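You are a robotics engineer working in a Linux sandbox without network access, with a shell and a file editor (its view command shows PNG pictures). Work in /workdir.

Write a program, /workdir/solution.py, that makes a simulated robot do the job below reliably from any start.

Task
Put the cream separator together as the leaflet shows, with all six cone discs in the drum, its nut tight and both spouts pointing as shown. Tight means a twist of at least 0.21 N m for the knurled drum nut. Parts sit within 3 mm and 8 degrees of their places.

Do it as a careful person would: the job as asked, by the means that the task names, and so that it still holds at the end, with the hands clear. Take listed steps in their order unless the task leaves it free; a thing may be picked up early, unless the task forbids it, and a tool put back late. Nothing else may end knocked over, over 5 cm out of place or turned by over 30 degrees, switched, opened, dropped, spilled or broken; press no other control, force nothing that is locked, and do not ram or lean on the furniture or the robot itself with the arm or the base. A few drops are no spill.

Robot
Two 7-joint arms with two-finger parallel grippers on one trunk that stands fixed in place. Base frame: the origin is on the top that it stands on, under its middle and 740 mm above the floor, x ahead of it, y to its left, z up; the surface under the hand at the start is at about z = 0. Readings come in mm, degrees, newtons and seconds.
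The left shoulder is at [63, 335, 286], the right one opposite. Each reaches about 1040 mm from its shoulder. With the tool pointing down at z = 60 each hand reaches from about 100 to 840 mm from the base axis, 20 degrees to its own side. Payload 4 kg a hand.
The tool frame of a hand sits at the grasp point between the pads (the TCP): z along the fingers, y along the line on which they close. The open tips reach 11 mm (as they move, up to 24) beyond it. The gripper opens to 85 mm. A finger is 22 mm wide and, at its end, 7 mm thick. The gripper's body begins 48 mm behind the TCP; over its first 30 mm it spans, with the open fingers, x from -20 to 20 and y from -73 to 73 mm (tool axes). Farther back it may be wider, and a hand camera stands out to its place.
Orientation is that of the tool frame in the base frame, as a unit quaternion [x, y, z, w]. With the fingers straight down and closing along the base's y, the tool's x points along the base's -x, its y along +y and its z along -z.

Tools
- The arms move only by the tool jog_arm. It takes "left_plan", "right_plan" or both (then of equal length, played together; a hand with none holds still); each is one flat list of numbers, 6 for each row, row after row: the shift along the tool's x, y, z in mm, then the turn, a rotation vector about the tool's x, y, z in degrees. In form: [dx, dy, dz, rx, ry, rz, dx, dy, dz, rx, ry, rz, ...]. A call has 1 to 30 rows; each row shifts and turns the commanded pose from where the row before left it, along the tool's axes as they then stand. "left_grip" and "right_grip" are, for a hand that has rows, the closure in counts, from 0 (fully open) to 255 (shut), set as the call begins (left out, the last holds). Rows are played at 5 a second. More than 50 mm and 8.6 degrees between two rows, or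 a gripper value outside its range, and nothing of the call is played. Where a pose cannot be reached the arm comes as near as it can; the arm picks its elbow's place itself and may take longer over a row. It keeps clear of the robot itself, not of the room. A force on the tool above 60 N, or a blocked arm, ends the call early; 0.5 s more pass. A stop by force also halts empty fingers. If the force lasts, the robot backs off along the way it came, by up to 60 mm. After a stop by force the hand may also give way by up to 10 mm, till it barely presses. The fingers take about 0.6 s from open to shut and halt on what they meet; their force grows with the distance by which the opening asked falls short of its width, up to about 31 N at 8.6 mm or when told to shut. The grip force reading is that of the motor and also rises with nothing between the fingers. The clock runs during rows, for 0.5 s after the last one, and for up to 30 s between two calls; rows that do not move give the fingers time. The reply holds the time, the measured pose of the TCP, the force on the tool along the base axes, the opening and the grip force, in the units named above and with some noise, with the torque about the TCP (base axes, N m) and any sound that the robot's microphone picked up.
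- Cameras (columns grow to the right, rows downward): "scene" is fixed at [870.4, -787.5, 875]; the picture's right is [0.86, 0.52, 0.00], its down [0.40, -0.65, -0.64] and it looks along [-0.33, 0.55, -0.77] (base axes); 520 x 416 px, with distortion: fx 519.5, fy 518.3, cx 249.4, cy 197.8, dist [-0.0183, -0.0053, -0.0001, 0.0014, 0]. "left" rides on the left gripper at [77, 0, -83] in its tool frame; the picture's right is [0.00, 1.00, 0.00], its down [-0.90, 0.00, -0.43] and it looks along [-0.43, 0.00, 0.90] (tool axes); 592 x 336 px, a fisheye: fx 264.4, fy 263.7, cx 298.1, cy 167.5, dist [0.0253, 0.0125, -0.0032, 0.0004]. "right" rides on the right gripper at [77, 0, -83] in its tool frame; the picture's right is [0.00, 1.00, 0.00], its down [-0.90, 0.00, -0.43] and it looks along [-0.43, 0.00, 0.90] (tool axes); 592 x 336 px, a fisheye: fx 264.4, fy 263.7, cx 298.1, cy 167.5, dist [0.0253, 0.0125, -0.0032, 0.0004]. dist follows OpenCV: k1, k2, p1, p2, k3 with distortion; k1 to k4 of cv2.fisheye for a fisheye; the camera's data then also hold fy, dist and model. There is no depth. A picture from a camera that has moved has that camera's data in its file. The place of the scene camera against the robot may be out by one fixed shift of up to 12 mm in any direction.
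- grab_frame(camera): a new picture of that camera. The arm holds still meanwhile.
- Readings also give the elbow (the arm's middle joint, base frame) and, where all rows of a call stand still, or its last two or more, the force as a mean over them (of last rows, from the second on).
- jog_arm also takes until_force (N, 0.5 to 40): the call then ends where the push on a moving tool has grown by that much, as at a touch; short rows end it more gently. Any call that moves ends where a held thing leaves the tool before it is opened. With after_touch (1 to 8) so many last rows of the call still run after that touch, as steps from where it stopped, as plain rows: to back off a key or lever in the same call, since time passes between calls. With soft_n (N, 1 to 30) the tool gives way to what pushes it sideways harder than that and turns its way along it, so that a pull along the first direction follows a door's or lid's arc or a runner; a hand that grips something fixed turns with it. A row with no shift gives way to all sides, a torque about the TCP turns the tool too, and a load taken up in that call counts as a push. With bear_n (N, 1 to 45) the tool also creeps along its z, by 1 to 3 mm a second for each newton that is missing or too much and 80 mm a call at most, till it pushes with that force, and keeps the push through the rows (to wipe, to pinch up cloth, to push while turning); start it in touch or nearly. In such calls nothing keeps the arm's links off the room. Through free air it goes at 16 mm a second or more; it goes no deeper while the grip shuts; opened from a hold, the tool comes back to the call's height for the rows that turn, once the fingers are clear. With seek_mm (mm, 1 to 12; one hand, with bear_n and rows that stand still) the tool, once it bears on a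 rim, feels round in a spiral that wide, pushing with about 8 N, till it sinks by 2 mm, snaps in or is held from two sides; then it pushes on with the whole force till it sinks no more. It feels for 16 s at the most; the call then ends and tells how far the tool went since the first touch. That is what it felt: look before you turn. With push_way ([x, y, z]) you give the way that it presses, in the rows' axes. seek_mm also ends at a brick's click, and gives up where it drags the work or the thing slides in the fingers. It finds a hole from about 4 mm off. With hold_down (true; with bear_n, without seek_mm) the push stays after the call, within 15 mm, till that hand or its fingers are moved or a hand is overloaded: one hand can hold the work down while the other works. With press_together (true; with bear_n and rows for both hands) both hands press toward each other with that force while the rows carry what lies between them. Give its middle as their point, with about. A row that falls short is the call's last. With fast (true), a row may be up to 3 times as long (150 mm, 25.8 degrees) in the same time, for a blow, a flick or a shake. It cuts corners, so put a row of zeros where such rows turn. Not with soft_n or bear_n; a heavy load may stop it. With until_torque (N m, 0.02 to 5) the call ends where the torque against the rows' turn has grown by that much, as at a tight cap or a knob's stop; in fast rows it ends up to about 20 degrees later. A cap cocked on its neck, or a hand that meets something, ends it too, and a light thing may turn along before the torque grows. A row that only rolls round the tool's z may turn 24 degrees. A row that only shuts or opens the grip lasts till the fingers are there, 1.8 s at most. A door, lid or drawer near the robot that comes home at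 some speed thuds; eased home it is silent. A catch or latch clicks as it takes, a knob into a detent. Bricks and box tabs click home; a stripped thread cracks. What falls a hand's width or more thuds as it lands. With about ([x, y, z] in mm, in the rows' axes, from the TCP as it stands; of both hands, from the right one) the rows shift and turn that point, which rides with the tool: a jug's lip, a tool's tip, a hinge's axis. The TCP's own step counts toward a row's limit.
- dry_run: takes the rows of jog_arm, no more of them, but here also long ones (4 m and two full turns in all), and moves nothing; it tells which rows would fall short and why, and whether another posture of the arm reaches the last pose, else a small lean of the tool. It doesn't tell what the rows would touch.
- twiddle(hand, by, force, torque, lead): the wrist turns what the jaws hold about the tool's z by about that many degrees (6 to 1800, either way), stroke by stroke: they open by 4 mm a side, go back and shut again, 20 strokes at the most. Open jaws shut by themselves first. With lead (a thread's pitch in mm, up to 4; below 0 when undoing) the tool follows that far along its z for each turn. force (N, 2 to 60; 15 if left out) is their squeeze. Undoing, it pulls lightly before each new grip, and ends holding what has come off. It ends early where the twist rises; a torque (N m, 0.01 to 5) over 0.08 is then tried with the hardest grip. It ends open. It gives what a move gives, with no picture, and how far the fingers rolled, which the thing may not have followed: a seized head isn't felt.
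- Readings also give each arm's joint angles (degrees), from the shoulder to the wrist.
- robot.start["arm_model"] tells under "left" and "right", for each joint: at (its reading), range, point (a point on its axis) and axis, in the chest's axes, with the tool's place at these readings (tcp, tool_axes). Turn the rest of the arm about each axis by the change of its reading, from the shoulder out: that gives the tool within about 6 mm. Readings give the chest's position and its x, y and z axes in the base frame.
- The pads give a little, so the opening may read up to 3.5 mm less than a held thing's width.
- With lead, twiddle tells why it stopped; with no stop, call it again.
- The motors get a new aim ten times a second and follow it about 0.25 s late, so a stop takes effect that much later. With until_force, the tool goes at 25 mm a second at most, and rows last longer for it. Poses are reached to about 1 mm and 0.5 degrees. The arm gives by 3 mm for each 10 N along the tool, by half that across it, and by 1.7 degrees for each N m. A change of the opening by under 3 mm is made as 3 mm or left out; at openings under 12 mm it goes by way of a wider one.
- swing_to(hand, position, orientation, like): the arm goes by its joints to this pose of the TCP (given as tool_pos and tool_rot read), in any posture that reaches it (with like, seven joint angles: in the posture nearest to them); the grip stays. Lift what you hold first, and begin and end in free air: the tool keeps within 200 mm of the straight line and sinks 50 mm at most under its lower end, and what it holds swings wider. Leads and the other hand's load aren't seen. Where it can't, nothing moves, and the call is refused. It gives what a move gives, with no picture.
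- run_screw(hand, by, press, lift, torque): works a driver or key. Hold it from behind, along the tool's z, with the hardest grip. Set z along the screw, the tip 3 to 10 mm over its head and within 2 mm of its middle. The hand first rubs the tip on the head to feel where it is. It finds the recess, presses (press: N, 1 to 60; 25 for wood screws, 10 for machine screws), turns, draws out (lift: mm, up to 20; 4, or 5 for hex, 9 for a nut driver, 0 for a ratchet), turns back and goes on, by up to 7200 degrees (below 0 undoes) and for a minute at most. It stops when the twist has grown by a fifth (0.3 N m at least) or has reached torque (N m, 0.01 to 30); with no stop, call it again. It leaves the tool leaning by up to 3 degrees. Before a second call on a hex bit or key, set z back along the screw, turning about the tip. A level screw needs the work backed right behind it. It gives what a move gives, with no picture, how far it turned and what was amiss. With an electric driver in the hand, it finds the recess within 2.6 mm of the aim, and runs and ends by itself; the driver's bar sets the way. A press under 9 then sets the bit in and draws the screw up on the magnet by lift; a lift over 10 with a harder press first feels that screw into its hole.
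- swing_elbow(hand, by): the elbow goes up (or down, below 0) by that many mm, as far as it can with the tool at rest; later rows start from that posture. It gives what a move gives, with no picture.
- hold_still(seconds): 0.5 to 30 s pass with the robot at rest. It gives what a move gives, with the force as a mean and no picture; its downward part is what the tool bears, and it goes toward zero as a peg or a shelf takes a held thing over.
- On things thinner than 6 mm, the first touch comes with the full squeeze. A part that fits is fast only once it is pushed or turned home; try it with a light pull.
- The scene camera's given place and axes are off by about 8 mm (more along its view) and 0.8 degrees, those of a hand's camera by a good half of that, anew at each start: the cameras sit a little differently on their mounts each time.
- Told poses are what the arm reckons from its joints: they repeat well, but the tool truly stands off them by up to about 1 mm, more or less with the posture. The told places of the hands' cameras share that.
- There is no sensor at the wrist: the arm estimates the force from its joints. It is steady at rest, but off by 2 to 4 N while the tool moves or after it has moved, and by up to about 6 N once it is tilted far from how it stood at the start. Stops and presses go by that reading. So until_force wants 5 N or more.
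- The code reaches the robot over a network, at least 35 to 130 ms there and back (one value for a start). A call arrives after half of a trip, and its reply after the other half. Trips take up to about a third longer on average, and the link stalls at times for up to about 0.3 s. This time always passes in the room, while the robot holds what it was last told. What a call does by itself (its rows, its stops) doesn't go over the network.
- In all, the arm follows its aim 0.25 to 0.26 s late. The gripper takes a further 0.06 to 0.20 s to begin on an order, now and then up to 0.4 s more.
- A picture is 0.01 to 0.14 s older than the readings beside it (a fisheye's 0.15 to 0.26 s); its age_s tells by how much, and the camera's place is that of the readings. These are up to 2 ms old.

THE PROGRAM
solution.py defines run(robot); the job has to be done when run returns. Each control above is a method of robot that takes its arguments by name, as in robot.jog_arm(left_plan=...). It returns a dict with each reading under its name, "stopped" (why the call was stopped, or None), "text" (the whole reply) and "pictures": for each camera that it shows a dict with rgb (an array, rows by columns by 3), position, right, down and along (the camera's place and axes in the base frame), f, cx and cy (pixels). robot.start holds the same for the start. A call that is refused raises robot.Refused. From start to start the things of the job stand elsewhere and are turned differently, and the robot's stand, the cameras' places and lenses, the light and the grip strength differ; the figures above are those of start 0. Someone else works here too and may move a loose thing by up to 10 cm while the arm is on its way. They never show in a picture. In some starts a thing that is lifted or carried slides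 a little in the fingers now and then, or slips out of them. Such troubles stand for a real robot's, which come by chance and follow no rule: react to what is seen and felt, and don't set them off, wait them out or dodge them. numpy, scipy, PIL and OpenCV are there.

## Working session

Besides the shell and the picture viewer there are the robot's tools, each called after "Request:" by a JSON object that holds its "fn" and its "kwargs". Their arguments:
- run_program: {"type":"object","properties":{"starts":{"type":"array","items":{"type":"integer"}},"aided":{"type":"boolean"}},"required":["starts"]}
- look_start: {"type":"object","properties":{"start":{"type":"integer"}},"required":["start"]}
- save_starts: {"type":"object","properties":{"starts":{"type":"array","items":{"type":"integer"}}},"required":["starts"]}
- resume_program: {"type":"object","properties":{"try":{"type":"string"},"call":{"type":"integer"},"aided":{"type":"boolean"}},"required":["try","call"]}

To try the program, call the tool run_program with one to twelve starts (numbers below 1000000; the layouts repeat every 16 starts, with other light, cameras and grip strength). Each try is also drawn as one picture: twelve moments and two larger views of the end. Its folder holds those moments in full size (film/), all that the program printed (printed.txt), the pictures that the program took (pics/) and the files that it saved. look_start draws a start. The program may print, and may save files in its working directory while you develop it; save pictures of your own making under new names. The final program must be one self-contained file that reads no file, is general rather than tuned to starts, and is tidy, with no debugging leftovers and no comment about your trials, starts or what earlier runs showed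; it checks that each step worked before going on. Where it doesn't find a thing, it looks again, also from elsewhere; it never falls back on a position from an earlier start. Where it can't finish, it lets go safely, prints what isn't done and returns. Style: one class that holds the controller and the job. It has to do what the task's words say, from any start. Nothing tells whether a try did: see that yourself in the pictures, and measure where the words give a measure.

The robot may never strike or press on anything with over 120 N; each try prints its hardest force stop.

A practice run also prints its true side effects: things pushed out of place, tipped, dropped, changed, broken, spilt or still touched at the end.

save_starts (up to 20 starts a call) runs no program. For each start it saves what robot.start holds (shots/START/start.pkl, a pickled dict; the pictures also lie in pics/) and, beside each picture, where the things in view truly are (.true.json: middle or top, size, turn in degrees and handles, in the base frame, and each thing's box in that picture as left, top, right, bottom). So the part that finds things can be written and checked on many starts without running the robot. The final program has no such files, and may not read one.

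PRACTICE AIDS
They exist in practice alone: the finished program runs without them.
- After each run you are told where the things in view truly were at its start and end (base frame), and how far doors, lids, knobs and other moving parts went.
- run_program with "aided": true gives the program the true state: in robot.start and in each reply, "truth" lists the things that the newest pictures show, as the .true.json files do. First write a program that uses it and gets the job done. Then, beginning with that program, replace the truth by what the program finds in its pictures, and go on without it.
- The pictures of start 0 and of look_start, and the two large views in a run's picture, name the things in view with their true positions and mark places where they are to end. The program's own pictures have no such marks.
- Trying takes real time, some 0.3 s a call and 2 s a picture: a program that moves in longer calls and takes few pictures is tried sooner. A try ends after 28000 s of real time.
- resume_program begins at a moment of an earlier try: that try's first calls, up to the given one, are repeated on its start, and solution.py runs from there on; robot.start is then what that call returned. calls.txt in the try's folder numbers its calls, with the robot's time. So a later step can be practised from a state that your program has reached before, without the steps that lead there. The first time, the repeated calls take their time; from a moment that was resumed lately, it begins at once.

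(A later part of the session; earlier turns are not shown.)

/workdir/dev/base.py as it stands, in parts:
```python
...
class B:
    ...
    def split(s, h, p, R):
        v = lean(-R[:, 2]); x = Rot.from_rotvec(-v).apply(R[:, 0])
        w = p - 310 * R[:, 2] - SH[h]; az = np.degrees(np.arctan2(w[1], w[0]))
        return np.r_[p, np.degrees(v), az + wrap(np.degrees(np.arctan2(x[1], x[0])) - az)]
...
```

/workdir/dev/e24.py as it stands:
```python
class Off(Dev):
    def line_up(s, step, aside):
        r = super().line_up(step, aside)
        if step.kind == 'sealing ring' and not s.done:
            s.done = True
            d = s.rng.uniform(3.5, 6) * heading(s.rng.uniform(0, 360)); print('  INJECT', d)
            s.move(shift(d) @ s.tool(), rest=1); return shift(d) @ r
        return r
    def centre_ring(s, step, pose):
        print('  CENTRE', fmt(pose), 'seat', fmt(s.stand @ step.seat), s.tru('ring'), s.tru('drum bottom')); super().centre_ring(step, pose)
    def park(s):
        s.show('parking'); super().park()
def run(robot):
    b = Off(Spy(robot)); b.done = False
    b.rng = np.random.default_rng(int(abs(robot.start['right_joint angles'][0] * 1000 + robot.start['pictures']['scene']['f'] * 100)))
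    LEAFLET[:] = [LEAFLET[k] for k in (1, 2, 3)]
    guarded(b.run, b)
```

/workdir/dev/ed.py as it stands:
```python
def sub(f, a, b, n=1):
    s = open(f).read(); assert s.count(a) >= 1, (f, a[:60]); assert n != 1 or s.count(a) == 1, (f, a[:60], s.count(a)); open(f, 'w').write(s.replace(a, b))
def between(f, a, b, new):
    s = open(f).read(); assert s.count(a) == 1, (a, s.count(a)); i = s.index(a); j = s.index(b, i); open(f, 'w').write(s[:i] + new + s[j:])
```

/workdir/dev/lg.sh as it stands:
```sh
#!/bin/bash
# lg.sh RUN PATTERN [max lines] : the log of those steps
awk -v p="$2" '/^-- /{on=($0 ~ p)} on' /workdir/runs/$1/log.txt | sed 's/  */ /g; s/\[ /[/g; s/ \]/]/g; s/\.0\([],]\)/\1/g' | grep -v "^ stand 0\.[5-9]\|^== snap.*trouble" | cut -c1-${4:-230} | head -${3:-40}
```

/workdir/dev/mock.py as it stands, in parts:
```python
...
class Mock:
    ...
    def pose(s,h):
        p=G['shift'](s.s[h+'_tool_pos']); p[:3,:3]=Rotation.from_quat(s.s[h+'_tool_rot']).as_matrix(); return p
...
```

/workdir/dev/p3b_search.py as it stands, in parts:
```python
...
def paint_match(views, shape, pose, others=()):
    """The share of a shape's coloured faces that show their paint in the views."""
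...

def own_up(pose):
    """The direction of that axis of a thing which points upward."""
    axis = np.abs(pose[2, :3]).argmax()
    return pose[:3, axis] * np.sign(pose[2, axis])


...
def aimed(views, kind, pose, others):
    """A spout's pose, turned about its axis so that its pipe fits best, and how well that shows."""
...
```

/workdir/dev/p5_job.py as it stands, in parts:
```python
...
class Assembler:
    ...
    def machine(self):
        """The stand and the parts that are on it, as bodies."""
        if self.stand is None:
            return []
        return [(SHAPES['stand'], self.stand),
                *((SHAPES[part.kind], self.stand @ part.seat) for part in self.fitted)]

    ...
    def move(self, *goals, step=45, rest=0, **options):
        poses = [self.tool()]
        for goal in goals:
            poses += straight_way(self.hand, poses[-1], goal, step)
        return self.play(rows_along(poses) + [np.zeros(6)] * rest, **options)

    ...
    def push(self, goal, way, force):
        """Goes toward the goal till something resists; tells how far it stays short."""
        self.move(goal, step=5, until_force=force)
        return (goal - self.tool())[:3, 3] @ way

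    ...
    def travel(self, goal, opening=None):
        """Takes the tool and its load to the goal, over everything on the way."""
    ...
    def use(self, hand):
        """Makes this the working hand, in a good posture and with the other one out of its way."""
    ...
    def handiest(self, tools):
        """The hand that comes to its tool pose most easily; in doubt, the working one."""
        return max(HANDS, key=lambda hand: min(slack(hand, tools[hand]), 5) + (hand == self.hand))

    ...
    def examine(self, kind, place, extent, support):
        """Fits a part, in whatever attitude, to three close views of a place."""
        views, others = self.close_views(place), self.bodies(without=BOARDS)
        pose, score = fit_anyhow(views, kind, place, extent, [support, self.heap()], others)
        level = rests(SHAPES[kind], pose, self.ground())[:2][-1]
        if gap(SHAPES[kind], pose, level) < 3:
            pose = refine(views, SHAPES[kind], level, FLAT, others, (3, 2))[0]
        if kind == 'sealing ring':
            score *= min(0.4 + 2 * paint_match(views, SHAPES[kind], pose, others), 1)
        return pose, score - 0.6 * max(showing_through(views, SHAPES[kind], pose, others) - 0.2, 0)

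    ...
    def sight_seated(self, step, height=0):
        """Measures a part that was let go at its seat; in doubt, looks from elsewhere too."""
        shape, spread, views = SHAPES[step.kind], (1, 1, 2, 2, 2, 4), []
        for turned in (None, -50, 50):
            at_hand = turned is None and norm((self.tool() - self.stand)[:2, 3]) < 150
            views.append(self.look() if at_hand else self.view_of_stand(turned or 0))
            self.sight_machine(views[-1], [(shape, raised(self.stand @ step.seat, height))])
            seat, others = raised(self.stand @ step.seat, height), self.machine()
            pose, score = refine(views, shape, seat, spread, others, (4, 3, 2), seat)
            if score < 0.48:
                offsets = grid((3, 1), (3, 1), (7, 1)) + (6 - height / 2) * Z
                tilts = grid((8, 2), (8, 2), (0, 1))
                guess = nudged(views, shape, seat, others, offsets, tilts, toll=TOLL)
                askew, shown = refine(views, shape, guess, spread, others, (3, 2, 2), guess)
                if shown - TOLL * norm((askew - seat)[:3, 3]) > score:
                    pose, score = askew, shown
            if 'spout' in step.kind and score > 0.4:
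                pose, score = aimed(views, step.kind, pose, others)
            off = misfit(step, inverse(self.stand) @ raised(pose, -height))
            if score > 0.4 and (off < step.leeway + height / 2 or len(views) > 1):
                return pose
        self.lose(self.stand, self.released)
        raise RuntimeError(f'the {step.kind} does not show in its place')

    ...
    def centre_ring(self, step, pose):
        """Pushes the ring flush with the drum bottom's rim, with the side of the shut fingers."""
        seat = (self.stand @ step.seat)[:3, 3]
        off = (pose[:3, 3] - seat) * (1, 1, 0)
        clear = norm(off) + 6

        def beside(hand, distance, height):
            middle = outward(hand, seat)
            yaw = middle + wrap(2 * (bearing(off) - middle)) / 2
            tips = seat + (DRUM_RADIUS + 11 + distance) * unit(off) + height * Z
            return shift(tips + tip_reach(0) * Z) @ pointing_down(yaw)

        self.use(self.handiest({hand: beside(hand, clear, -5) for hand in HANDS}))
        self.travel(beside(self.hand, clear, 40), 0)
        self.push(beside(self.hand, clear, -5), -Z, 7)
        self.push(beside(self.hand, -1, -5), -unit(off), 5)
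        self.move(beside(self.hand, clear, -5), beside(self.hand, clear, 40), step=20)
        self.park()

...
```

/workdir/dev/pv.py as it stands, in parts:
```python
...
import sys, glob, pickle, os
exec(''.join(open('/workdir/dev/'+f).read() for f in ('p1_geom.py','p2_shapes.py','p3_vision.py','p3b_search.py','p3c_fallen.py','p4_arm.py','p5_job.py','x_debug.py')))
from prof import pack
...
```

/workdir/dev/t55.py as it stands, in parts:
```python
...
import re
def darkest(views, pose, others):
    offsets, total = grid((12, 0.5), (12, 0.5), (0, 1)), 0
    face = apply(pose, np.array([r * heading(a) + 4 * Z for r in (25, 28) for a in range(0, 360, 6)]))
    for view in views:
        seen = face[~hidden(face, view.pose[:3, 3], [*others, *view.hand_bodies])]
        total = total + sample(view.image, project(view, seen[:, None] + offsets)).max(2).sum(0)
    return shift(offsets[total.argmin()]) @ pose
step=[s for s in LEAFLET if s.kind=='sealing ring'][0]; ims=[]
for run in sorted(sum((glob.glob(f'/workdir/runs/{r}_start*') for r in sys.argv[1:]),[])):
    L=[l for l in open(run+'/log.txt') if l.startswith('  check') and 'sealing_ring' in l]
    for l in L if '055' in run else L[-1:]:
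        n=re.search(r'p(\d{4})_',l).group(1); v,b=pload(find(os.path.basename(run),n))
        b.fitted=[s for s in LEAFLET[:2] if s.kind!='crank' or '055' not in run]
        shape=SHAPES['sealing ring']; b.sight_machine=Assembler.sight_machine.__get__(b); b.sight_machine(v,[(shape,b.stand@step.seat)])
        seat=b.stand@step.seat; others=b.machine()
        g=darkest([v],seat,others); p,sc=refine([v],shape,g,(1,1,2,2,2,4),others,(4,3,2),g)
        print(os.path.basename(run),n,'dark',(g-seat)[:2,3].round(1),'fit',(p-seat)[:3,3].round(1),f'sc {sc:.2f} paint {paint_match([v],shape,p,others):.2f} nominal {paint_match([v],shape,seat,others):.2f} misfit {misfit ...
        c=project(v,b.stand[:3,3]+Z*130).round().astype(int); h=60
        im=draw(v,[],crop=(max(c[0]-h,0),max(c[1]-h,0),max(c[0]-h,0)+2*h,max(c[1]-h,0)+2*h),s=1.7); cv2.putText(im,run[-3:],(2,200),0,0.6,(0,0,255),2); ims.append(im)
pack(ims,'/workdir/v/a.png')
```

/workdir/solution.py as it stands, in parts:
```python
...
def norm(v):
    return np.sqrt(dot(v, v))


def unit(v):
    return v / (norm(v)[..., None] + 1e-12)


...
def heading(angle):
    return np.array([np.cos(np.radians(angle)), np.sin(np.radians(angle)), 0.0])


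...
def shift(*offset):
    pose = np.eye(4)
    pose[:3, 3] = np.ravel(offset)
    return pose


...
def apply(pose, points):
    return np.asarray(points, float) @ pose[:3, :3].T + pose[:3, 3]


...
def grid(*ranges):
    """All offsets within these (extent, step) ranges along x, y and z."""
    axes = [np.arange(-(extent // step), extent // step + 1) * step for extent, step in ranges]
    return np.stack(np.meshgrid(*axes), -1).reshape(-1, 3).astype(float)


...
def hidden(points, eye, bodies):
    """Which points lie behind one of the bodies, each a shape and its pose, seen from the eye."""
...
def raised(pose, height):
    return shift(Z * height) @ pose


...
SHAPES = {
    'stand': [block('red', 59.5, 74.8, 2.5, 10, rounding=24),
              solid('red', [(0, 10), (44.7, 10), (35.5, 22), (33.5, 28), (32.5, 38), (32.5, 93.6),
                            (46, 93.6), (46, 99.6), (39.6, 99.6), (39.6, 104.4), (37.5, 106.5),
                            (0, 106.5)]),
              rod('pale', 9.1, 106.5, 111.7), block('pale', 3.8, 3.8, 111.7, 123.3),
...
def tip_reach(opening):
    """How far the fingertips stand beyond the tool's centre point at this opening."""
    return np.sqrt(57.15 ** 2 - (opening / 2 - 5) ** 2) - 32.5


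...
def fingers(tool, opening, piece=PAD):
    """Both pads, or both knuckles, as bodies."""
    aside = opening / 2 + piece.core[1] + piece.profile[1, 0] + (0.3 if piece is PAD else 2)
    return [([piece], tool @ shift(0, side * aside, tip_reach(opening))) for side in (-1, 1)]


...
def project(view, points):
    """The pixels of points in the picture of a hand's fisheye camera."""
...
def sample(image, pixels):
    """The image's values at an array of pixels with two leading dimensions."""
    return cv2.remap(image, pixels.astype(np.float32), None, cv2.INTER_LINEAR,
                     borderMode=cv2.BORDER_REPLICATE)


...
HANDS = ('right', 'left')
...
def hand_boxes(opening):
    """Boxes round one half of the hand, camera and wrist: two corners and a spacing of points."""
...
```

View /workdir/v/a.png

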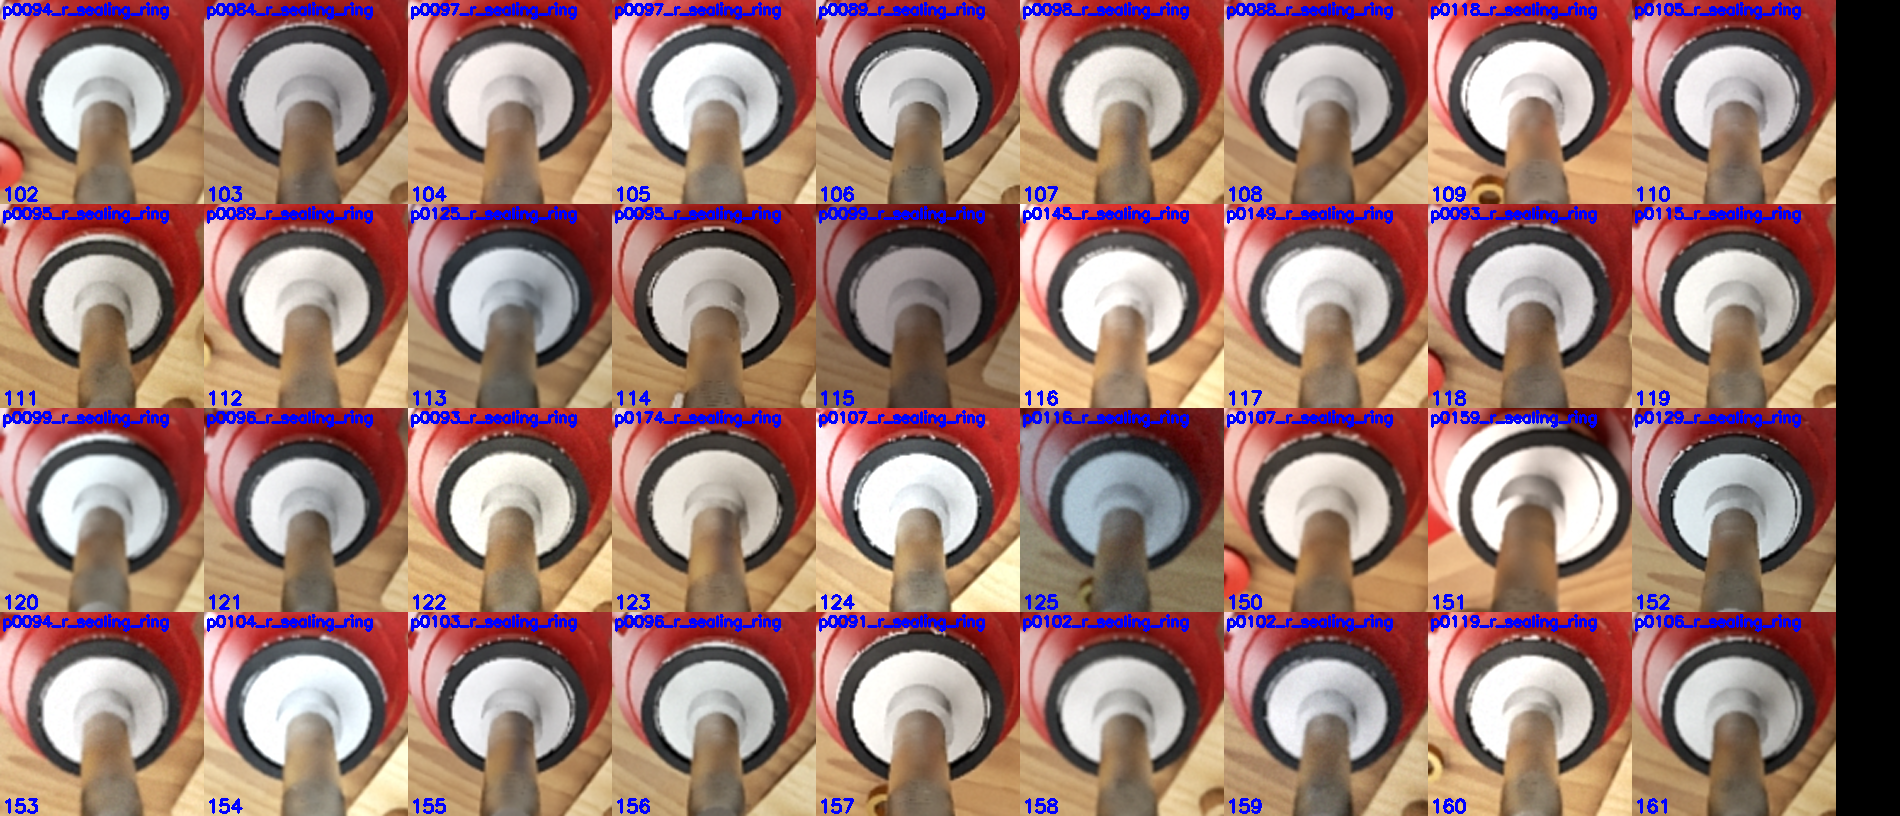

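```bash
cd /workdir/dev; export OMP_NUM_THREADS=1 OPENBLAS_NUM_THREADS=1; python3 - <<'E'
from ed import sub
sub('p3b_search.py', '''def own_up(pose):''', '''def darkest(views, pose, others):
    """The sealing ring's pose, shifted to where its face is darkest.

    Edges alone mislead on the drum bottom, whose rim and step are just as wide as the ring.
    """
    offsets, brightness = grid((12, 0.5), (12, 0.5), (0, 1)), 0
    face = apply(pose, np.array([radius * heading(angle) + 4 * Z
                                 for radius in (25, 28) for angle in range(0, 360, 6)]))
    for view in views:
        seen = face[~hidden(face, view.pose[:3, 3], [*others, *view.hand_bodies])]
        if len(seen):
            brightness += sample(view.image, project(view, seen[:, None] + offsets)).max(2).sum(0)
    return shift(offsets[(brightness + 0.01 * norm(offsets)).argmin()]) @ pose


def blackness(views, kind, pose, others):
    """A factor on the score of a fit: small for a sealing ring that doesn't look black."""
    return min(0.4 + 2 * paint_match(views, SHAPES[kind], pose, others), 1) if kind == RING else 1


def own_up(pose):''')
sub('p5_job.py', """        if kind == 'sealing ring':
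            score *= min(0.4 + 2 * paint_match(views, SHAPES[kind], pose, others), 1)
        return pose""", """        score *= blackness(views, kind, pose, others)
        return pose""")
sub('p5_job.py', """            seat, others = raised(self.stand @ step.seat, height), self.machine()
            pose, score""", """            seat, others = raised(self.stand @ step.seat, height), self.machine()
            if step.kind == 'sealing ring':
                seat = darkest(views, seat, others)
            pose, score""")
sub('p5_job.py', """                pose, score = aimed(views, step.kind, pose, others)
            off = misfit""", """                pose, score = aimed(views, step.kind, pose, others)
            score *= blackness(views, step.kind, pose, others)
            off = misfit""")
sub('p3b_search.py', """    return min(0.4 + 2 * paint_match(views, SHAPES[kind], pose, others), 1) if kind == RING else 1
""", """    if kind != 'sealing ring':
        return 1
    return min(0.4 + 2 * paint_match(views, SHAPES[kind], pose, others), 1)
""")
sub('p5_job.py', """        self.use(self.handiest({hand: beside(hand, clear, -5) for hand in HANDS}))
        self.travel(beside(self.hand, clear, 40), 0)
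        self.push(beside(self.hand, clear, -5), -Z, 7)
        self.push(beside(self.hand, -1, -5), -unit(off), 5)
        self.move(beside(self.hand, clear, -5), beside(self.hand, clear, 40), step=20)
""", """        self.use(self.handiest({hand: beside(hand, clear, -5) for hand in HANDS}))
        self.travel(beside(self.hand, clear, 40), 0)
        self.push(beside(self.hand, clear, -17), -Z, 7)
        self.push(beside(self.hand, -1, -3), -unit(off), 7)
        self.move(beside(self.hand, clear, -3), beside(self.hand, clear, 40), step=20)
""")
sub('p5_job.py', '''        """Pushes the ring flush with the drum bottom's rim, with the side of the shut fingers."""
''', '''        """Pushes the ring flush with the drum bottom's rim, with the side of the shut fingers.

        They rise as they push, which lifts a ring that hangs over the rim.
        """
''')
E
./build.sh; awk 'length>100' ../solution.py; ./build.sh x_debug.py e24.py; python3 - <<'E'
exec(open('/workdir/dev/pv.py').read().split("if __name__")[0])
print(hand_boxes(0), tip_reach(0))
E
```

```text
[((-11, 0.0, np.float64(12.43085718659082)), (11, 7.0, np.float64(24.43085718659082)), 5), ((-14, 0.0, np.float64(-5.569142813409179)), (14, 15.0, np.float64(12.43085718659082)), 9), ((-20, 0.0, -48), (20, 28.0, np.float64(-5.569142813409179)), 13), ((-20, 0, -78), (20, 50.0, -48), 14), ((40, 0, -100), (92, 15, -66), 15), ((-40, 0, -100), (40, 40, -78), 16), ((-44, 0, -310), (44, 44, -140), 30)] 24.43085718659082
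```

Request:
{"fn": "run_program", "kwargs": {"starts": [151,162,163,164,165,168,169,170], "aided": true}}

```text
start 151: the program ran to its end; ended at 247 s after 126 calls; force stops 0; side effects: none; picture: runs/056_start151/film.png
truly, at the start (base frame, mm): separator stand middle [520.0, -75.0, 62.0], turned 104.0 degrees; crank middle [442.0, 171.0, 21.0], turned 88.0 degrees; drum bottom middle [570.0, -479.0, 42.0], turned 50.0 degrees; sealing ring middle [507.0, -311.0, 24.0], turned 87.0 degrees; cone disc middle [662.0, -405.0, 29.0], turned 87.0 degrees; cone disc middle [667.0, -320.0, 29.0], turned 87.0 degrees; cone disc middle [672.0, -236.0, 29.0], turned 87.0 degrees; cone disc middle [582.0, -401.0, 29.0], turned 87.0 degrees; cone disc middle [587.0, -316.0, 29.0], turned 87.0 degrees; cone disc middle [592.0, -231.0, 29.0], turned 87.0 degrees; drum hood middle [356.0, 37.0, 25.0], turned 137.0 degrees; skim milk spout middle [652.0, 191.0, 44.0], turned 38.0 degrees; cream spout middle [547.0, 201.0, 31.0], turned 138.0 degrees; float chamber middle [654.0, 438.0, 27.0], turned 12.0 degrees; float middle [397.0, -291.0, 24.0], turned -55.0 degrees; milk tank middle [478.0, 402.0, 53.0], turned 86.0 degrees
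truly, at the end (base frame, mm): separator stand middle [520.0, -75.0, 62.0], turned 104.0 degrees; crank middle [442.0, 171.0, 21.0], turned 88.0 degrees; drum bottom middle [522.0, -86.0, 154.0], turned 15.0 degrees; sealing ring middle [523.0, -86.0, 130.0], turned 103.0 degrees; cone disc middle [662.0, -405.0, 29.0], turned 87.0 degrees; cone disc middle [667.0, -320.0, 29.0], turned 87.0 degrees; cone disc middle [672.0, -236.0, 29.0], turned 87.0 degrees; cone disc middle [582.0, -401.0, 29.0], turned 87.0 degrees; cone disc middle [587.0, -316.0, 29.0], turned 87.0 degrees; cone disc middle [522.0, -86.0, 140.0], turned 96.0 degrees; drum hood middle [356.0, 37.0, 25.0], turned 137.0 degrees; skim milk spout middle [652.0, 191.0, 44.0], turned 38.0 degrees; cream spout middle [547.0, 201.0, 31.0], turned 138.0 degrees; float chamber middle [654.0, 438.0, 27.0], turned 12.0 degrees; float middle [397.0, -291.0, 24.0], turned -55.0 degrees; milk tank middle [478.0, 402.0, 53.0], turned 86.0 degrees
3 fitted; finished ; t 247.0 ['sealing ring was not quite in its place.']

start 162: the program ran to its end; ended at 226 s after 119 calls; force stops 0; side effects: none; picture: runs/056_start162/film.png
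truly, at the start (base frame, mm): separator stand middle [520.0, -175.0, 62.0], turned 90.0 degrees; crank middle [421.0, 56.0, 21.0], turned 80.0 degrees; drum bottom middle [496.0, -570.0, 44.0], turned -130.0 degrees; sealing ring middle [505.0, -420.0, 24.0], turned 90.0 degrees; cone disc middle [665.0, -505.0, 29.0], turned 90.0 degrees; cone disc middle [665.0, -420.0, 29.0], turned 90.0 degrees; cone disc middle [665.0, -335.0, 29.0], turned 90.0 degrees; cone disc middle [585.0, -505.0, 29.0], turned 90.0 degrees; cone disc middle [585.0, -420.0, 29.0], turned 90.0 degrees; cone disc middle [585.0, -335.0, 29.0], turned 90.0 degrees; drum hood middle [422.0, -446.0, 35.0], turned 23.0 degrees; skim milk spout middle [632.0, 48.0, 44.0], turned 30.0 degrees; cream spout middle [529.0, 72.0, 31.0], turned 130.0 degrees; float chamber middle [700.0, 283.0, 27.0], turned 91.0 degrees; float middle [588.0, -604.0, 14.0], turned 74.0 degrees; milk tank middle [483.0, 271.0, 53.0], turned 172.0 degrees
truly, at the end (base frame, mm): separator stand middle [520.0, -175.0, 62.0], turned 90.0 degrees; crank middle [421.0, 56.0, 21.0], turned 80.0 degrees; drum bottom middle [520.0, -186.0, 154.0], turned 1.0 degrees; sealing ring middle [520.0, -186.0, 130.0], turned 122.0 degrees; cone disc middle [665.0, -505.0, 29.0], turned 90.0 degrees; cone disc middle [665.0, -420.0, 29.0], turned 90.0 degrees; cone disc middle [665.0, -335.0, 29.0], turned 90.0 degrees; cone disc middle [585.0, -505.0, 29.0], turned 90.0 degrees; cone disc middle [585.0, -420.0, 29.0], turned 90.0 degrees; cone disc middle [520.0, -186.0, 140.0], turned 109.0 degrees; drum hood middle [422.0, -446.0, 35.0], turned 23.0 degrees; skim milk spout middle [632.0, 48.0, 44.0], turned 30.0 degrees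; cream spout middle [529.0, 72.0, 31.0], turned 130.0 degrees; float chamber middle [700.0, 283.0, 27.0], turned 91.0 degrees; float middle [588.0, -604.0, 14.0], turned 74.0 degrees; milk tank middle [483.0, 271.0, 53.0], turned 172.0 degrees
3 fitted; finished ; t 225.8 ['sealing ring was not quite in its place.']

start 163: the program ran to its end; ended at 188 s after 93 calls; force stops 0; side effects: none; picture: runs/056_start163/film.png
truly, at the start (base frame, mm): separator stand middle [510.0, -180.0, 62.0], turned 89.0 degrees; crank middle [442.0, 52.0, 21.0], turned 101.0 degrees; drum bottom middle [668.0, -244.0, 42.0], turned -31.0 degrees; sealing ring middle [520.0, -403.0, 24.0], turned 88.0 degrees; cone disc middle [677.0, -494.0, 29.0], turned 88.0 degrees; cone disc middle [680.0, -409.0, 29.0], turned 88.0 degrees; cone disc middle [683.0, -324.0, 29.0], turned 88.0 degrees; cone disc middle [597.0, -491.0, 29.0], turned 88.0 degrees; cone disc middle [600.0, -406.0, 29.0], turned 88.0 degrees; cone disc middle [603.0, -321.0, 29.0], turned 88.0 degrees; drum hood middle [523.0, -318.0, 35.0], turned 88.0 degrees; skim milk spout middle [643.0, 117.0, 44.0], turned 51.0 degrees; cream spout middle [538.0, 104.0, 31.0], turned 151.0 degrees; float chamber middle [607.0, 360.0, 27.0], turned 111.0 degrees; float middle [523.0, -599.0, 14.0], turned 124.0 degrees; milk tank middle [430.0, 218.0, 53.0], turned 101.0 degrees
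truly, at the end (base frame, mm): separator stand middle [510.0, -180.0, 62.0], turned 89.0 degrees; crank middle [442.0, 52.0, 21.0], turned 101.0 degrees; drum bottom middle [510.0, -191.0, 154.0], turned 1.0 degrees; sealing ring middle [510.0, -191.0, 130.0], turned 149.0 degrees; cone disc middle [677.0, -494.0, 29.0], turned 88.0 degrees; cone disc middle [680.0, -409.0, 29.0], turned 88.0 degrees; cone disc middle [683.0, -324.0, 29.0], turned 88.0 degrees; cone disc middle [597.0, -491.0, 29.0], turned 88.0 degrees; cone disc middle [600.0, -406.0, 29.0], turned 88.0 degrees; cone disc middle [510.0, -191.0, 140.0], turned 109.0 degrees; drum hood middle [523.0, -318.0, 35.0], turned 88.0 degrees; skim milk spout middle [643.0, 117.0, 44.0], turned 51.0 degrees; cream spout middle [538.0, 104.0, 31.0], turned 151.0 degrees; float chamber middle [607.0, 360.0, 27.0], turned 111.0 degrees; float middle [523.0, -599.0, 14.0], turned 124.0 degrees; milk tank middle [430.0, 218.0, 53.0], turned 101.0 degrees
3 fitted; finished ; t 188.3 ['sealing ring was not quite in its place.']

start 164: the program ran to its end; ended at 299 s after 152 calls; force stops 0; side effects: none; picture: runs/056_start164/film.png
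truly, at the start (base frame, mm): separator stand middle [520.0, -75.0, 62.0], turned 90.0 degrees; crank middle [422.0, 150.0, 21.0], turned 88.0 degrees; drum bottom middle [471.0, -412.0, 52.0], turned 47.0 degrees; sealing ring middle [515.0, -321.0, 24.0], turned 90.0 degrees; cone disc middle [676.0, -405.0, 29.0], turned 90.0 degrees; cone disc middle [675.0, -320.0, 29.0], turned 90.0 degrees; cone disc middle [675.0, -235.0, 29.0], turned 90.0 degrees; cone disc middle [596.0, -406.0, 29.0], turned 90.0 degrees; cone disc middle [595.0, -321.0, 29.0], turned 90.0 degrees; cone disc middle [595.0, -236.0, 29.0], turned 90.0 degrees; drum hood middle [673.0, -74.0, 25.0], turned 31.0 degrees; skim milk spout middle [632.0, 171.0, 44.0], turned 38.0 degrees; cream spout middle [527.0, 180.0, 31.0], turned 138.0 degrees; float chamber middle [652.0, 369.0, 31.0], turned -144.0 degrees; float middle [410.0, -288.0, 24.0], turned 84.0 degrees; milk tank middle [446.0, 315.0, 53.0], turned 88.0 degrees
truly, at the end (base frame, mm): separator stand middle [520.0, -75.0, 62.0], turned 90.0 degrees; crank middle [422.0, 150.0, 21.0], turned 88.0 degrees; drum bottom middle [520.0, -86.0, 154.0], turned 90.0 degrees; sealing ring middle [520.0, -84.0, 131.0], turned 132.0 degrees; cone disc middle [675.0, -404.0, 29.0], turned 90.0 degrees; cone disc middle [675.0, -319.0, 29.0], turned 90.0 degrees; cone disc middle [675.0, -234.0, 29.0], turned 90.0 degrees; cone disc middle [595.0, -404.0, 29.0], turned 90.0 degrees; cone disc middle [595.0, -319.0, 29.0], turned 90.0 degrees; cone disc middle [520.0, -86.0, 141.0], turned 104.0 degrees; drum hood middle [673.0, -74.0, 25.0], turned 31.0 degrees; skim milk spout middle [632.0, 171.0, 44.0], turned 38.0 degrees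; cream spout middle [527.0, 180.0, 31.0], turned 138.0 degrees; float chamber middle [652.0, 369.0, 31.0], turned -144.0 degrees; float middle [410.0, -285.0, 24.0], turned 84.0 degrees; milk tank middle [446.0, 315.0, 53.0], turned 88.0 degrees
3 fitted; finished ; t 299.1 ['sealing ring slid in the fingers.', 'sealing ring was not quite in its place.', 'sealing ring was not quite in its place.', 'sealing ring was not quite in its place.', 'sealing ring was not quite in its place.']

start 165: the program ran to its end; ended at 234 s after 124 calls; force stops 0; side effects: none; picture: runs/056_start165/film.png
truly, at the start (base frame, mm): separator stand middle [509.0, -79.0, 62.0], turned 93.0 degrees; crank middle [431.0, 138.0, 21.0], turned 92.0 degrees; drum bottom middle [401.0, -429.0, 52.0], turned 8.0 degrees; sealing ring middle [505.0, -320.0, 24.0], turned 90.0 degrees; cone disc middle [665.0, -405.0, 29.0], turned 90.0 degrees; cone disc middle [665.0, -320.0, 29.0], turned 90.0 degrees; cone disc middle [665.0, -235.0, 29.0], turned 90.0 degrees; cone disc middle [585.0, -405.0, 29.0], turned 90.0 degrees; cone disc middle [585.0, -320.0, 29.0], turned 90.0 degrees; cone disc middle [585.0, -235.0, 29.0], turned 90.0 degrees; drum hood middle [691.0, -108.0, 25.0], turned 127.0 degrees; skim milk spout middle [638.0, 174.0, 44.0], turned 42.0 degrees; cream spout middle [533.0, 175.0, 31.0], turned 142.0 degrees; float chamber middle [632.0, 433.0, 26.0], turned 9.0 degrees; float middle [498.0, -436.0, 24.0], turned 54.0 degrees; milk tank middle [491.0, 398.0, 51.0], turned 5.0 degrees
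truly, at the end (base frame, mm): separator stand middle [509.0, -79.0, 62.0], turned 93.0 degrees; crank middle [431.0, 138.0, 21.0], turned 92.0 degrees; drum bottom middle [510.0, -89.0, 154.0], turned 94.0 degrees; sealing ring middle [509.0, -89.0, 130.0], turned 113.0 degrees; cone disc middle [665.0, -405.0, 29.0], turned 90.0 degrees; cone disc middle [665.0, -320.0, 29.0], turned 90.0 degrees; cone disc middle [665.0, -235.0, 29.0], turned 90.0 degrees; cone disc middle [585.0, -405.0, 29.0], turned 90.0 degrees; cone disc middle [585.0, -320.0, 29.0], turned 90.0 degrees; cone disc middle [509.0, -90.0, 140.0], turned 104.0 degrees; drum hood middle [691.0, -108.0, 25.0], turned 127.0 degrees; skim milk spout middle [638.0, 174.0, 44.0], turned 42.0 degrees; cream spout middle [533.0, 175.0, 31.0], turned 142.0 degrees; float chamber middle [632.0, 433.0, 26.0], turned 9.0 degrees; float middle [498.0, -436.0, 24.0], turned 54.0 degrees; milk tank middle [491.0, 398.0, 51.0], turned 5.0 degrees
3 fitted; finished ; t 233.7 ['sealing ring was not quite in its place.', 'sealing ring was not quite in its place.']

start 168: the program ran to its end; ended at 187 s after 97 calls; force stops 0; side effects: none; picture: runs/056_start168/film.png
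truly, at the start (base frame, mm): separator stand middle [537.0, -175.0, 62.0], turned 83.0 degrees; crank middle [435.0, 71.0, 21.0], turned 86.0 degrees; drum bottom middle [422.0, -587.0, 42.0], turned 158.0 degrees; sealing ring middle [508.0, -410.0, 24.0], turned 88.0 degrees; cone disc middle [666.0, -499.0, 29.0], turned 88.0 degrees; cone disc middle [668.0, -414.0, 29.0], turned 88.0 degrees; cone disc middle [670.0, -329.0, 29.0], turned 88.0 degrees; cone disc middle [586.0, -497.0, 29.0], turned 88.0 degrees; cone disc middle [588.0, -412.0, 29.0], turned 88.0 degrees; cone disc middle [591.0, -327.0, 29.0], turned 88.0 degrees; drum hood middle [679.0, -78.0, 25.0], turned 128.0 degrees; skim milk spout middle [645.0, 82.0, 44.0], turned 36.0 degrees; cream spout middle [541.0, 96.0, 31.0], turned 136.0 degrees; float chamber middle [713.0, 323.0, 26.0], turned -91.0 degrees; float middle [505.0, -600.0, 14.0], turned -81.0 degrees; milk tank middle [503.0, 311.0, 53.0], turned -126.0 degrees
truly, at the end (base frame, mm): separator stand middle [537.0, -175.0, 62.0], turned 83.0 degrees; crank middle [435.0, 71.0, 21.0], turned 86.0 degrees; drum bottom middle [535.0, -186.0, 154.0], turned -93.0 degrees; sealing ring middle [535.0, -186.0, 130.0], turned 121.0 degrees; cone disc middle [666.0, -499.0, 29.0], turned 88.0 degrees; cone disc middle [668.0, -414.0, 29.0], turned 88.0 degrees; cone disc middle [670.0, -329.0, 29.0], turned 88.0 degrees; cone disc middle [586.0, -497.0, 29.0], turned 88.0 degrees; cone disc middle [588.0, -412.0, 29.0], turned 88.0 degrees; cone disc middle [535.0, -186.0, 140.0], turned 108.0 degrees; drum hood middle [679.0, -78.0, 25.0], turned 128.0 degrees; skim milk spout middle [645.0, 82.0, 44.0], turned 36.0 degrees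; cream spout middle [541.0, 96.0, 31.0], turned 136.0 degrees; float chamber middle [713.0, 323.0, 26.0], turned -91.0 degrees; float middle [505.0, -600.0, 14.0], turned -81.0 degrees; milk tank middle [503.0, 311.0, 53.0], turned -126.0 degrees
3 fitted; finished ; t 187.3 ['sealing ring was not quite in its place.']

start 169: the program ran to its end; ended at 207 s after 105 calls; force stops 0; side effects: none; picture: runs/056_start169/film.png
truly, at the start (base frame, mm): separator stand middle [517.0, -174.0, 62.0], turned 95.0 degrees; crank middle [461.0, 61.0, 21.0], turned 89.0 degrees; drum bottom middle [497.0, -504.0, 52.0], turned 86.0 degrees; sealing ring middle [503.0, -420.0, 24.0], turned 86.0 degrees; cone disc middle [657.0, -516.0, 29.0], turned 86.0 degrees; cone disc middle [663.0, -431.0, 29.0], turned 86.0 degrees; cone disc middle [668.0, -346.0, 29.0], turned 86.0 degrees; cone disc middle [577.0, -510.0, 29.0], turned 86.0 degrees; cone disc middle [583.0, -425.0, 29.0], turned 86.0 degrees; cone disc middle [589.0, -340.0, 29.0], turned 86.0 degrees; drum hood middle [509.0, -335.0, 35.0], turned 86.0 degrees; skim milk spout middle [670.0, 87.0, 44.0], turned 39.0 degrees; cream spout middle [566.0, 94.0, 31.0], turned 139.0 degrees; float chamber middle [707.0, 335.0, 27.0], turned 86.0 degrees; float middle [417.0, -527.0, 24.0], turned -154.0 degrees; milk tank middle [560.0, 333.0, 49.0], turned 172.0 degrees
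truly, at the end (base frame, mm): separator stand middle [517.0, -174.0, 62.0], turned 95.0 degrees; crank middle [461.0, 61.0, 21.0], turned 89.0 degrees; drum bottom middle [518.0, -185.0, 154.0], turned -171.0 degrees; sealing ring middle [516.0, -185.0, 131.0], turned 156.0 degrees; cone disc middle [657.0, -516.0, 29.0], turned 86.0 degrees; cone disc middle [663.0, -431.0, 29.0], turned 86.0 degrees; cone disc middle [668.0, -346.0, 29.0], turned 86.0 degrees; cone disc middle [577.0, -510.0, 29.0], turned 86.0 degrees; cone disc middle [583.0, -425.0, 29.0], turned 86.0 degrees; cone disc middle [518.0, -185.0, 141.0], turned 107.0 degrees; drum hood middle [509.0, -335.0, 35.0], turned 86.0 degrees; skim milk spout middle [670.0, 87.0, 44.0], turned 39.0 degrees; cream spout middle [566.0, 94.0, 31.0], turned 139.0 degrees; float chamber middle [707.0, 335.0, 27.0], turned 86.0 degrees; float middle [417.0, -527.0, 24.0], turned -154.0 degrees; milk tank middle [560.0, 333.0, 49.0], turned 172.0 degrees
3 fitted; finished ; t 207.4 ['sealing ring was not quite in its place.']

start 170: the program ran to its end; ended at 200 s after 99 calls; force stops 0; side effects: none; picture: runs/056_start170/film.png
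truly, at the start (base frame, mm): separator stand middle [520.0, -75.0, 62.0], turned 90.0 degrees; crank middle [429.0, 167.0, 21.0], turned 84.0 degrees; drum bottom middle [512.0, -469.0, 42.0], turned 102.0 degrees; sealing ring middle [502.0, -313.0, 24.0], turned 89.0 degrees; cone disc middle [661.0, -400.0, 29.0], turned 89.0 degrees; cone disc middle [662.0, -315.0, 29.0], turned 89.0 degrees; cone disc middle [664.0, -230.0, 29.0], turned 89.0 degrees; cone disc middle [581.0, -399.0, 29.0], turned 89.0 degrees; cone disc middle [582.0, -314.0, 29.0], turned 89.0 degrees; cone disc middle [584.0, -229.0, 29.0], turned 89.0 degrees; drum hood middle [676.0, -90.0, 25.0], turned 121.0 degrees; skim milk spout middle [640.0, 173.0, 44.0], turned 34.0 degrees; cream spout middle [536.0, 190.0, 31.0], turned 134.0 degrees; float chamber middle [621.0, 381.0, 31.0], turned 175.0 degrees; float middle [597.0, -486.0, 14.0], turned 27.0 degrees; milk tank middle [468.0, 393.0, 53.0], turned -117.0 degrees
truly, at the end (base frame, mm): separator stand middle [520.0, -75.0, 62.0], turned 90.0 degrees; crank middle [429.0, 167.0, 21.0], turned 84.0 degrees; drum bottom middle [520.0, -86.0, 154.0], turned 87.0 degrees; sealing ring middle [519.0, -86.0, 130.0], turned 104.0 degrees; cone disc middle [661.0, -400.0, 29.0], turned 89.0 degrees; cone disc middle [662.0, -315.0, 29.0], turned 89.0 degrees; cone disc middle [664.0, -230.0, 29.0], turned 89.0 degrees; cone disc middle [581.0, -399.0, 29.0], turned 89.0 degrees; cone disc middle [582.0, -314.0, 29.0], turned 89.0 degrees; cone disc middle [520.0, -85.0, 140.0], turned 105.0 degrees; drum hood middle [676.0, -90.0, 25.0], turned 121.0 degrees; skim milk spout middle [640.0, 173.0, 44.0], turned 34.0 degrees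; cream spout middle [536.0, 190.0, 31.0], turned 134.0 degrees; float chamber middle [621.0, 381.0, 31.0], turned 175.0 degrees; float middle [597.0, -486.0, 14.0], turned 27.0 degrees; milk tank middle [468.0, 393.0, 53.0], turned -117.0 degrees
3 fitted; finished ; t 199.6 ['sealing ring was not quite in its place.']
```

```bash
cd /workdir/dev; for s in 151 164 165 169; do echo "=== $s";  ./lg.sh 056_start$s ring 90 200 | grep -v "^ fit\|^ plan\|^ moved\|^ stand\|^ picked\|^ trouble\|^ shut\|parking\|^--\|^Trying\|^ \['T" | tail -n +3; done | head -150; grep -B2 -A12 "cone disc" ../runs/056_start151/log.txt | tail -40 | cut -c1-200
```

```text
=== 151
 held 0.54 d [0.2 -0.4 0.2] [0.1 -0.2 0.] open 56.0 p0095_r_sealing_ring ['T[523, -86, 212] y103.0 t1 z[210, 215]'] [520.8 -86. 210.7]
 INJECT [2.45 -2.96 0.]
 push short 0.3 off [-0.1 -0.5 0.3] F [0.6, -0.6, 0.1] n 99
 check 0.61 [-3.3 -0.7 0.3] z[-1.6 -2.] yaw -0.0 misfit 3.5 p0104_r_sealing_ring ['T[524, -89, 131] y103.0 t3 z[127, 135]']
 CENTRE [520.8 -89.4 127.9] z[2.4 -1.] yaw 104.7 seat [519.3 -86.4 127.6] z[0. -0.] yaw 104.7 ['T[524, -89, 131] y103.0 t3 z[127, 135]'] ['T[523, -87, 154] y15.0 t0 z[112, 195]']
 push short -0.1 off [-0. 0.2 -0.1] F [0.4, -0.8, -1.5] n 106
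 push short -0.1 off [-0.4 -0.1 -0.] F [-0.1, 0.2, 0.4] n 107
 check 0.60 [-0.6 -0.5 0.4] z[-0.2 0.4] yaw -0.0 misfit 0.9 p0111_r_sealing_ring ['T[523, -86, 130] y103.0 t0 z[128, 132]']
== snap 111 t=224.2 cpu=56 sealing ring
=== 164
 push short 0.4 off [-0.3 -0. 0.4] F [-0.5, 1.3, 2.6] n 73
 ring 56.4 56.4 p0090_r_sealing_ring ['T[517, -321, 40] y92.0 t7 z[34, 47]']
 held 0.58 d [1.9 -0.1 -0.1] [3.2 -6.1 -3.] open 56.4 p0093_r_sealing_ring ['T[521, -85, 213] y135.0 t7 z[206, 219]'] [521.3 -84.6 210.1]
 held 0.58 d [-0.1 0. -0.] [0.1 -0.3 0.] open 56.4 p0095_r_sealing_ring ['T[520, -87, 205] y135.0 t1 z[203, 208]'] [520.2 -86.8 202.9]
 INJECT [-0.36 5.76 0.]
 push short 0.0 off [0.3 0.6 0.] F [0.8, 1.5, 2.4] n 99
 check 0.68 [7.7 1.3 0.] z[4. 0.3] yaw 0.0 misfit 7.9 p0104_r_sealing_ring ['T[519, -79, 131] y135.0 t6 z[125, 137]']
 CENTRE [518.8 -79.1 127.7] z[-0.4 4.] yaw 90.3 seat [520.1 -86.7 127.6] z[0. -0.] yaw 90.3 ['T[519, -79, 131] y135.0 t6 z[125, 137]'] ['T[520, -86, 154] y91.0 t0 z[112, 195]']
 push short 0.6 off [0.5 0.4 0.6] F [0.8, 0.5, 2.1] n 106
 ![107] stopped in row 5 (right hand): touch
 push short 5.4 off [-0.8 5.3 0.2] F [-0.2, 2.1, 1.9] n 107
 check 0.64 [6.1 1.4 0.6] z[3.5 0.9] yaw -0.0 misfit 6.4 p0113_r_sealing_ring ['T[518, -79, 131] y132.0 t6 z[125, 137]']
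 CENTRE [518.9 -79.9 128.3] z[-0.9 3.5] yaw 90.3 seat [520.4 -86. 127.7] z[0. -0.] yaw 90.3 ['T[518, -79, 131] y132.0 t6 z[125, 137]'] ['T[520, -86, 154] y90.0 t0 z[112, 195]']
 push short -1.2 off [-0.5 -0. -1.2] F [-0.1, 0.6, 2.2] n 115
 push short 3.3 off [0. 3.4 1.4] F [-0.5, 5.9, 3.2] n 116
 check 0.66 [5.2 1.2 0.6] z[2.4 0.3] yaw 0.0 misfit 5.4 p0122_r_sealing_ring ['T[519, -81, 131] y132.0 t4 z[127, 136]']
 CENTRE [519.1 -80.8 128.2] z[-0.3 2.4] yaw 90.4 seat [520.3 -85.9 127.6] z[0. 0.] yaw 90.4 ['T[519, -81, 131] y132.0 t4 z[127, 136]'] ['T[520, -86, 154] y90.0 t0 z[112, 195]']
 push short -0.9 off [0.1 0.6 -0.9] F [-1.4, 0.8, 2.9] n 124
 push short 3.0 off [-0.8 2.9 0.5] F [-2.6, 5.7, 1.1] n 125
 check 0.67 [5.2 0.9 0.9] z[2.4 0.1] yaw 0.0 misfit 5.5 p0131_r_sealing_ring ['T[519, -81, 131] y131.0 t4 z[127, 136]']
 CENTRE [519.4 -81. 128.5] z[-0.1 2.5] yaw 90.5 seat [520.4 -86.2 127.6] z[0. 0.] yaw 90.5 ['T[519, -81, 131] y131.0 t4 z[127, 136]'] ['T[520, -86, 154] y90.0 t0 z[112, 195]']
 push short -0.0 off [0.4 -0.1 -0.] F [0.1, 0.4, 3] n 133
 push short 3.3 off [-0.4 3.2 -0.] F [1, 3.2, 0.5] n 134
 check 0.68 [1.9 0.2 1.] z[1.4 0.8] yaw -0.0 misfit 2.2 p0138_r_sealing_ring ['T[520, -84, 131] y132.0 t3 z[127, 135]']
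== snap 138 t=276.4 cpu=60 sealing ring
=== 165
 held 0.67 d [0.5 -0. 0.3] [-0. -0.1 0.] open 56.2 p0083_r_sealing_ring ['T[511, -90, 212] y103.0 t0 z[210, 214]'] [510.7 -89.9 210.]
 INJECT [5.26 -0.23 0.]
 push short -1.4 off [0.1 0.8 -1.4] F [0.5, -0.8, 1.3] n 87
 check 0.70 [0.2 -5.3 1.4] z[0. -3.2] yaw 0.0 misfit 5.6 p0092_r_sealing_ring ['T[515, -89, 131] y103.0 t4 z[127, 136]']
 CENTRE [514.7 -89.4 129.1] z[3.3 0.2] yaw 93.7 seat [509.4 -89.9 127.7] z[0. -0.] yaw 93.7 ['T[515, -89, 131] y103.0 t4 z[127, 136]'] ['T[510, -90, 154] y91.0 t0 z[112, 195]']
 push short -0.0 off [0.5 -0.6 -0.] F [0.2, -1.3, 1.2] n 94
 ![95] stopped in row 4 (right hand): touch
 push short 1.6 off [1.6 0. -1.1] F [-0.2, -0.9, 0.5] n 95
 check 0.72 [-4.1 -1.4 1.8] z[-2.3 -0.7] yaw -0.0 misfit 4.8 p0101_r_sealing_ring ['T[511, -94, 131] y113.0 t4 z[128, 135]']
 CENTRE [511.2 -93.6 129.4] z[0.9 -2.2] yaw 93.8 seat [509.5 -89.6 127.6] z[0. -0.] yaw 93.8 ['T[511, -94, 131] y113.0 t4 z[128, 135]'] ['T[510, -90, 154] y93.0 t0 z[112, 195]']
 push short -0.6 off [0.1 0.7 -0.6] F [-0.1, -0.4, 1.2] n 103
 push short 0.5 off [-0.4 -0.7 -0.1] F [0.4, -3.2, -0.7] n 104
 check 0.67 [0.4 -0.1 0.7] z[-0.6 0.9] yaw 0.0 misfit 0.8 p0108_r_sealing_ring ['T[509, -89, 130] y113.0 t0 z[128, 132]']
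== snap 108 t=209.6 cpu=58 sealing ring
=== 169
 held 0.57 d [-1.5 0.1 7.5] [-0.2 -2.2 -0.] open 56.1 p0070_r_sealing_ring ['T[516, -186, 207] y153.0 t1 z[204, 209]'] [514.8 -186.2 202.7]
 held 0.58 d [0.3 -0.1 -0.4] [-0.1 0.6 -0.] open 56.1 p0073_r_sealing_ring ['T[517, -185, 207] y153.0 t2 z[203, 210]'] [516.3 -185. 202.8]
 INJECT [0.03 -5.53 0.]
 push short -0.7 off [0.7 -0.1 -0.7] F [0.6, 0.1, 1.3] n 77
 check 0.65 [-5.6 -0.5 0.9] z[-2.3 -1.2] yaw -0.0 misfit 5.7 p0082_r_sealing_ring ['T[519, -190, 131] y154.0 t5 z[126, 136]']
 CENTRE [518.2 -190.2 128.5] z[1.4 -2.2] yaw 95.7 seat [517.1 -184.7 127.6] z[0. -0.] yaw 95.7 ['T[519, -190, 131] y154.0 t5 z[126, 136]'] ['T[518, -185, 154] y-170.0 t0 z[112, 195]']
 push short -0.3 off [-0.5 -0.5 -0.3] F [0, -1, 1] n 84
 push short 0.8 off [0.4 -0.7 0.4] F [0.2, -5.9, -0.8] n 85
 check 0.60 [0.1 2.2 0.4] z[0.3 1.3] yaw 0.0 misfit 2.3 p0089_r_sealing_ring ['T[516, -185, 131] y156.0 t3 z[127, 135]']
== snap 89 t=183.5 cpu=51 sealing ring
  check 0.60 [-0.6 -0.5  0.4] z[-0.2  0.4] yaw -0.0 misfit 0.9 p0111_r_sealing_ring ['T[523.0, -86.0, 130.0] y103.0 t0 z[128.0, 132.0]']
== snap 111 t=224.2 cpu=56 sealing ring
-- 2 cone disc
  plan right merit 53.5 wide 66 grip 48/-3 lean 0 [ 587.2 -229.7   39.9] z[-0. -0.] yaw 11.9
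  fit cone disc 0.78 [ 587.8 -229.3   21.4] z[0. 0.] yaw -3.1
  moved 0.8  loc p0113_r_cone_disc ['T[592.0, -231.0, 29.0] y87.0 t0 z[21.0, 37.0]']
  push short -0.2 off [-0.5 -0.4 -0.2] F [-0.3, 0.1, -0.8] n 115
  shut 44.0
  picked r pos [587.2, -229.2, 68.0] open 44.0 29.9 q [21, 45, 17, 86, -16, 50, 13] elb -7 n 117
  held 0.53 d [1.1 0.2 0.8] [-0.  -0.6  0. ] open 44.0 p0119_r_cone_disc ['T[524.0, -87.0, 218.0] y95.0 t0 z[210.0, 227.0]'] [520.5 -86.6 209.7]
  stand 0.61 d [ 0.8 -0.7 -0. ] yaw 104.6 ['T[520.0, -75.0, 62.0] y104.0 t0 z[0.0, 124.0]']
  push short -0.8 off [ 0.1  0.2 -0.8] F [-1.5, 0.2, -0.7] n 122
  stand 0.57 d [-0.7  0.6 -0. ] yaw 104.7 ['T[520.0, -75.0, 62.0] y104.0 t0 z[0.0, 124.0]']
  check 0.83 [ 0.1  0.3 -0.1] z[ 0.2 -0.6] yaw 0.0 misfit 0.4 p0125_r_cone_disc ['T[522.0, -86.0, 140.0] y96.0 t0 z[132.0, 148.0]']
== snap 125 t=243.9 cpu=57 cone disc
  parking r pos [517.8, -88.5, 197.1] open 60.0 0.0 q [37, 33, 15, 82, -9, 65, 8] elb -3 n 125
The separator is put together.
```

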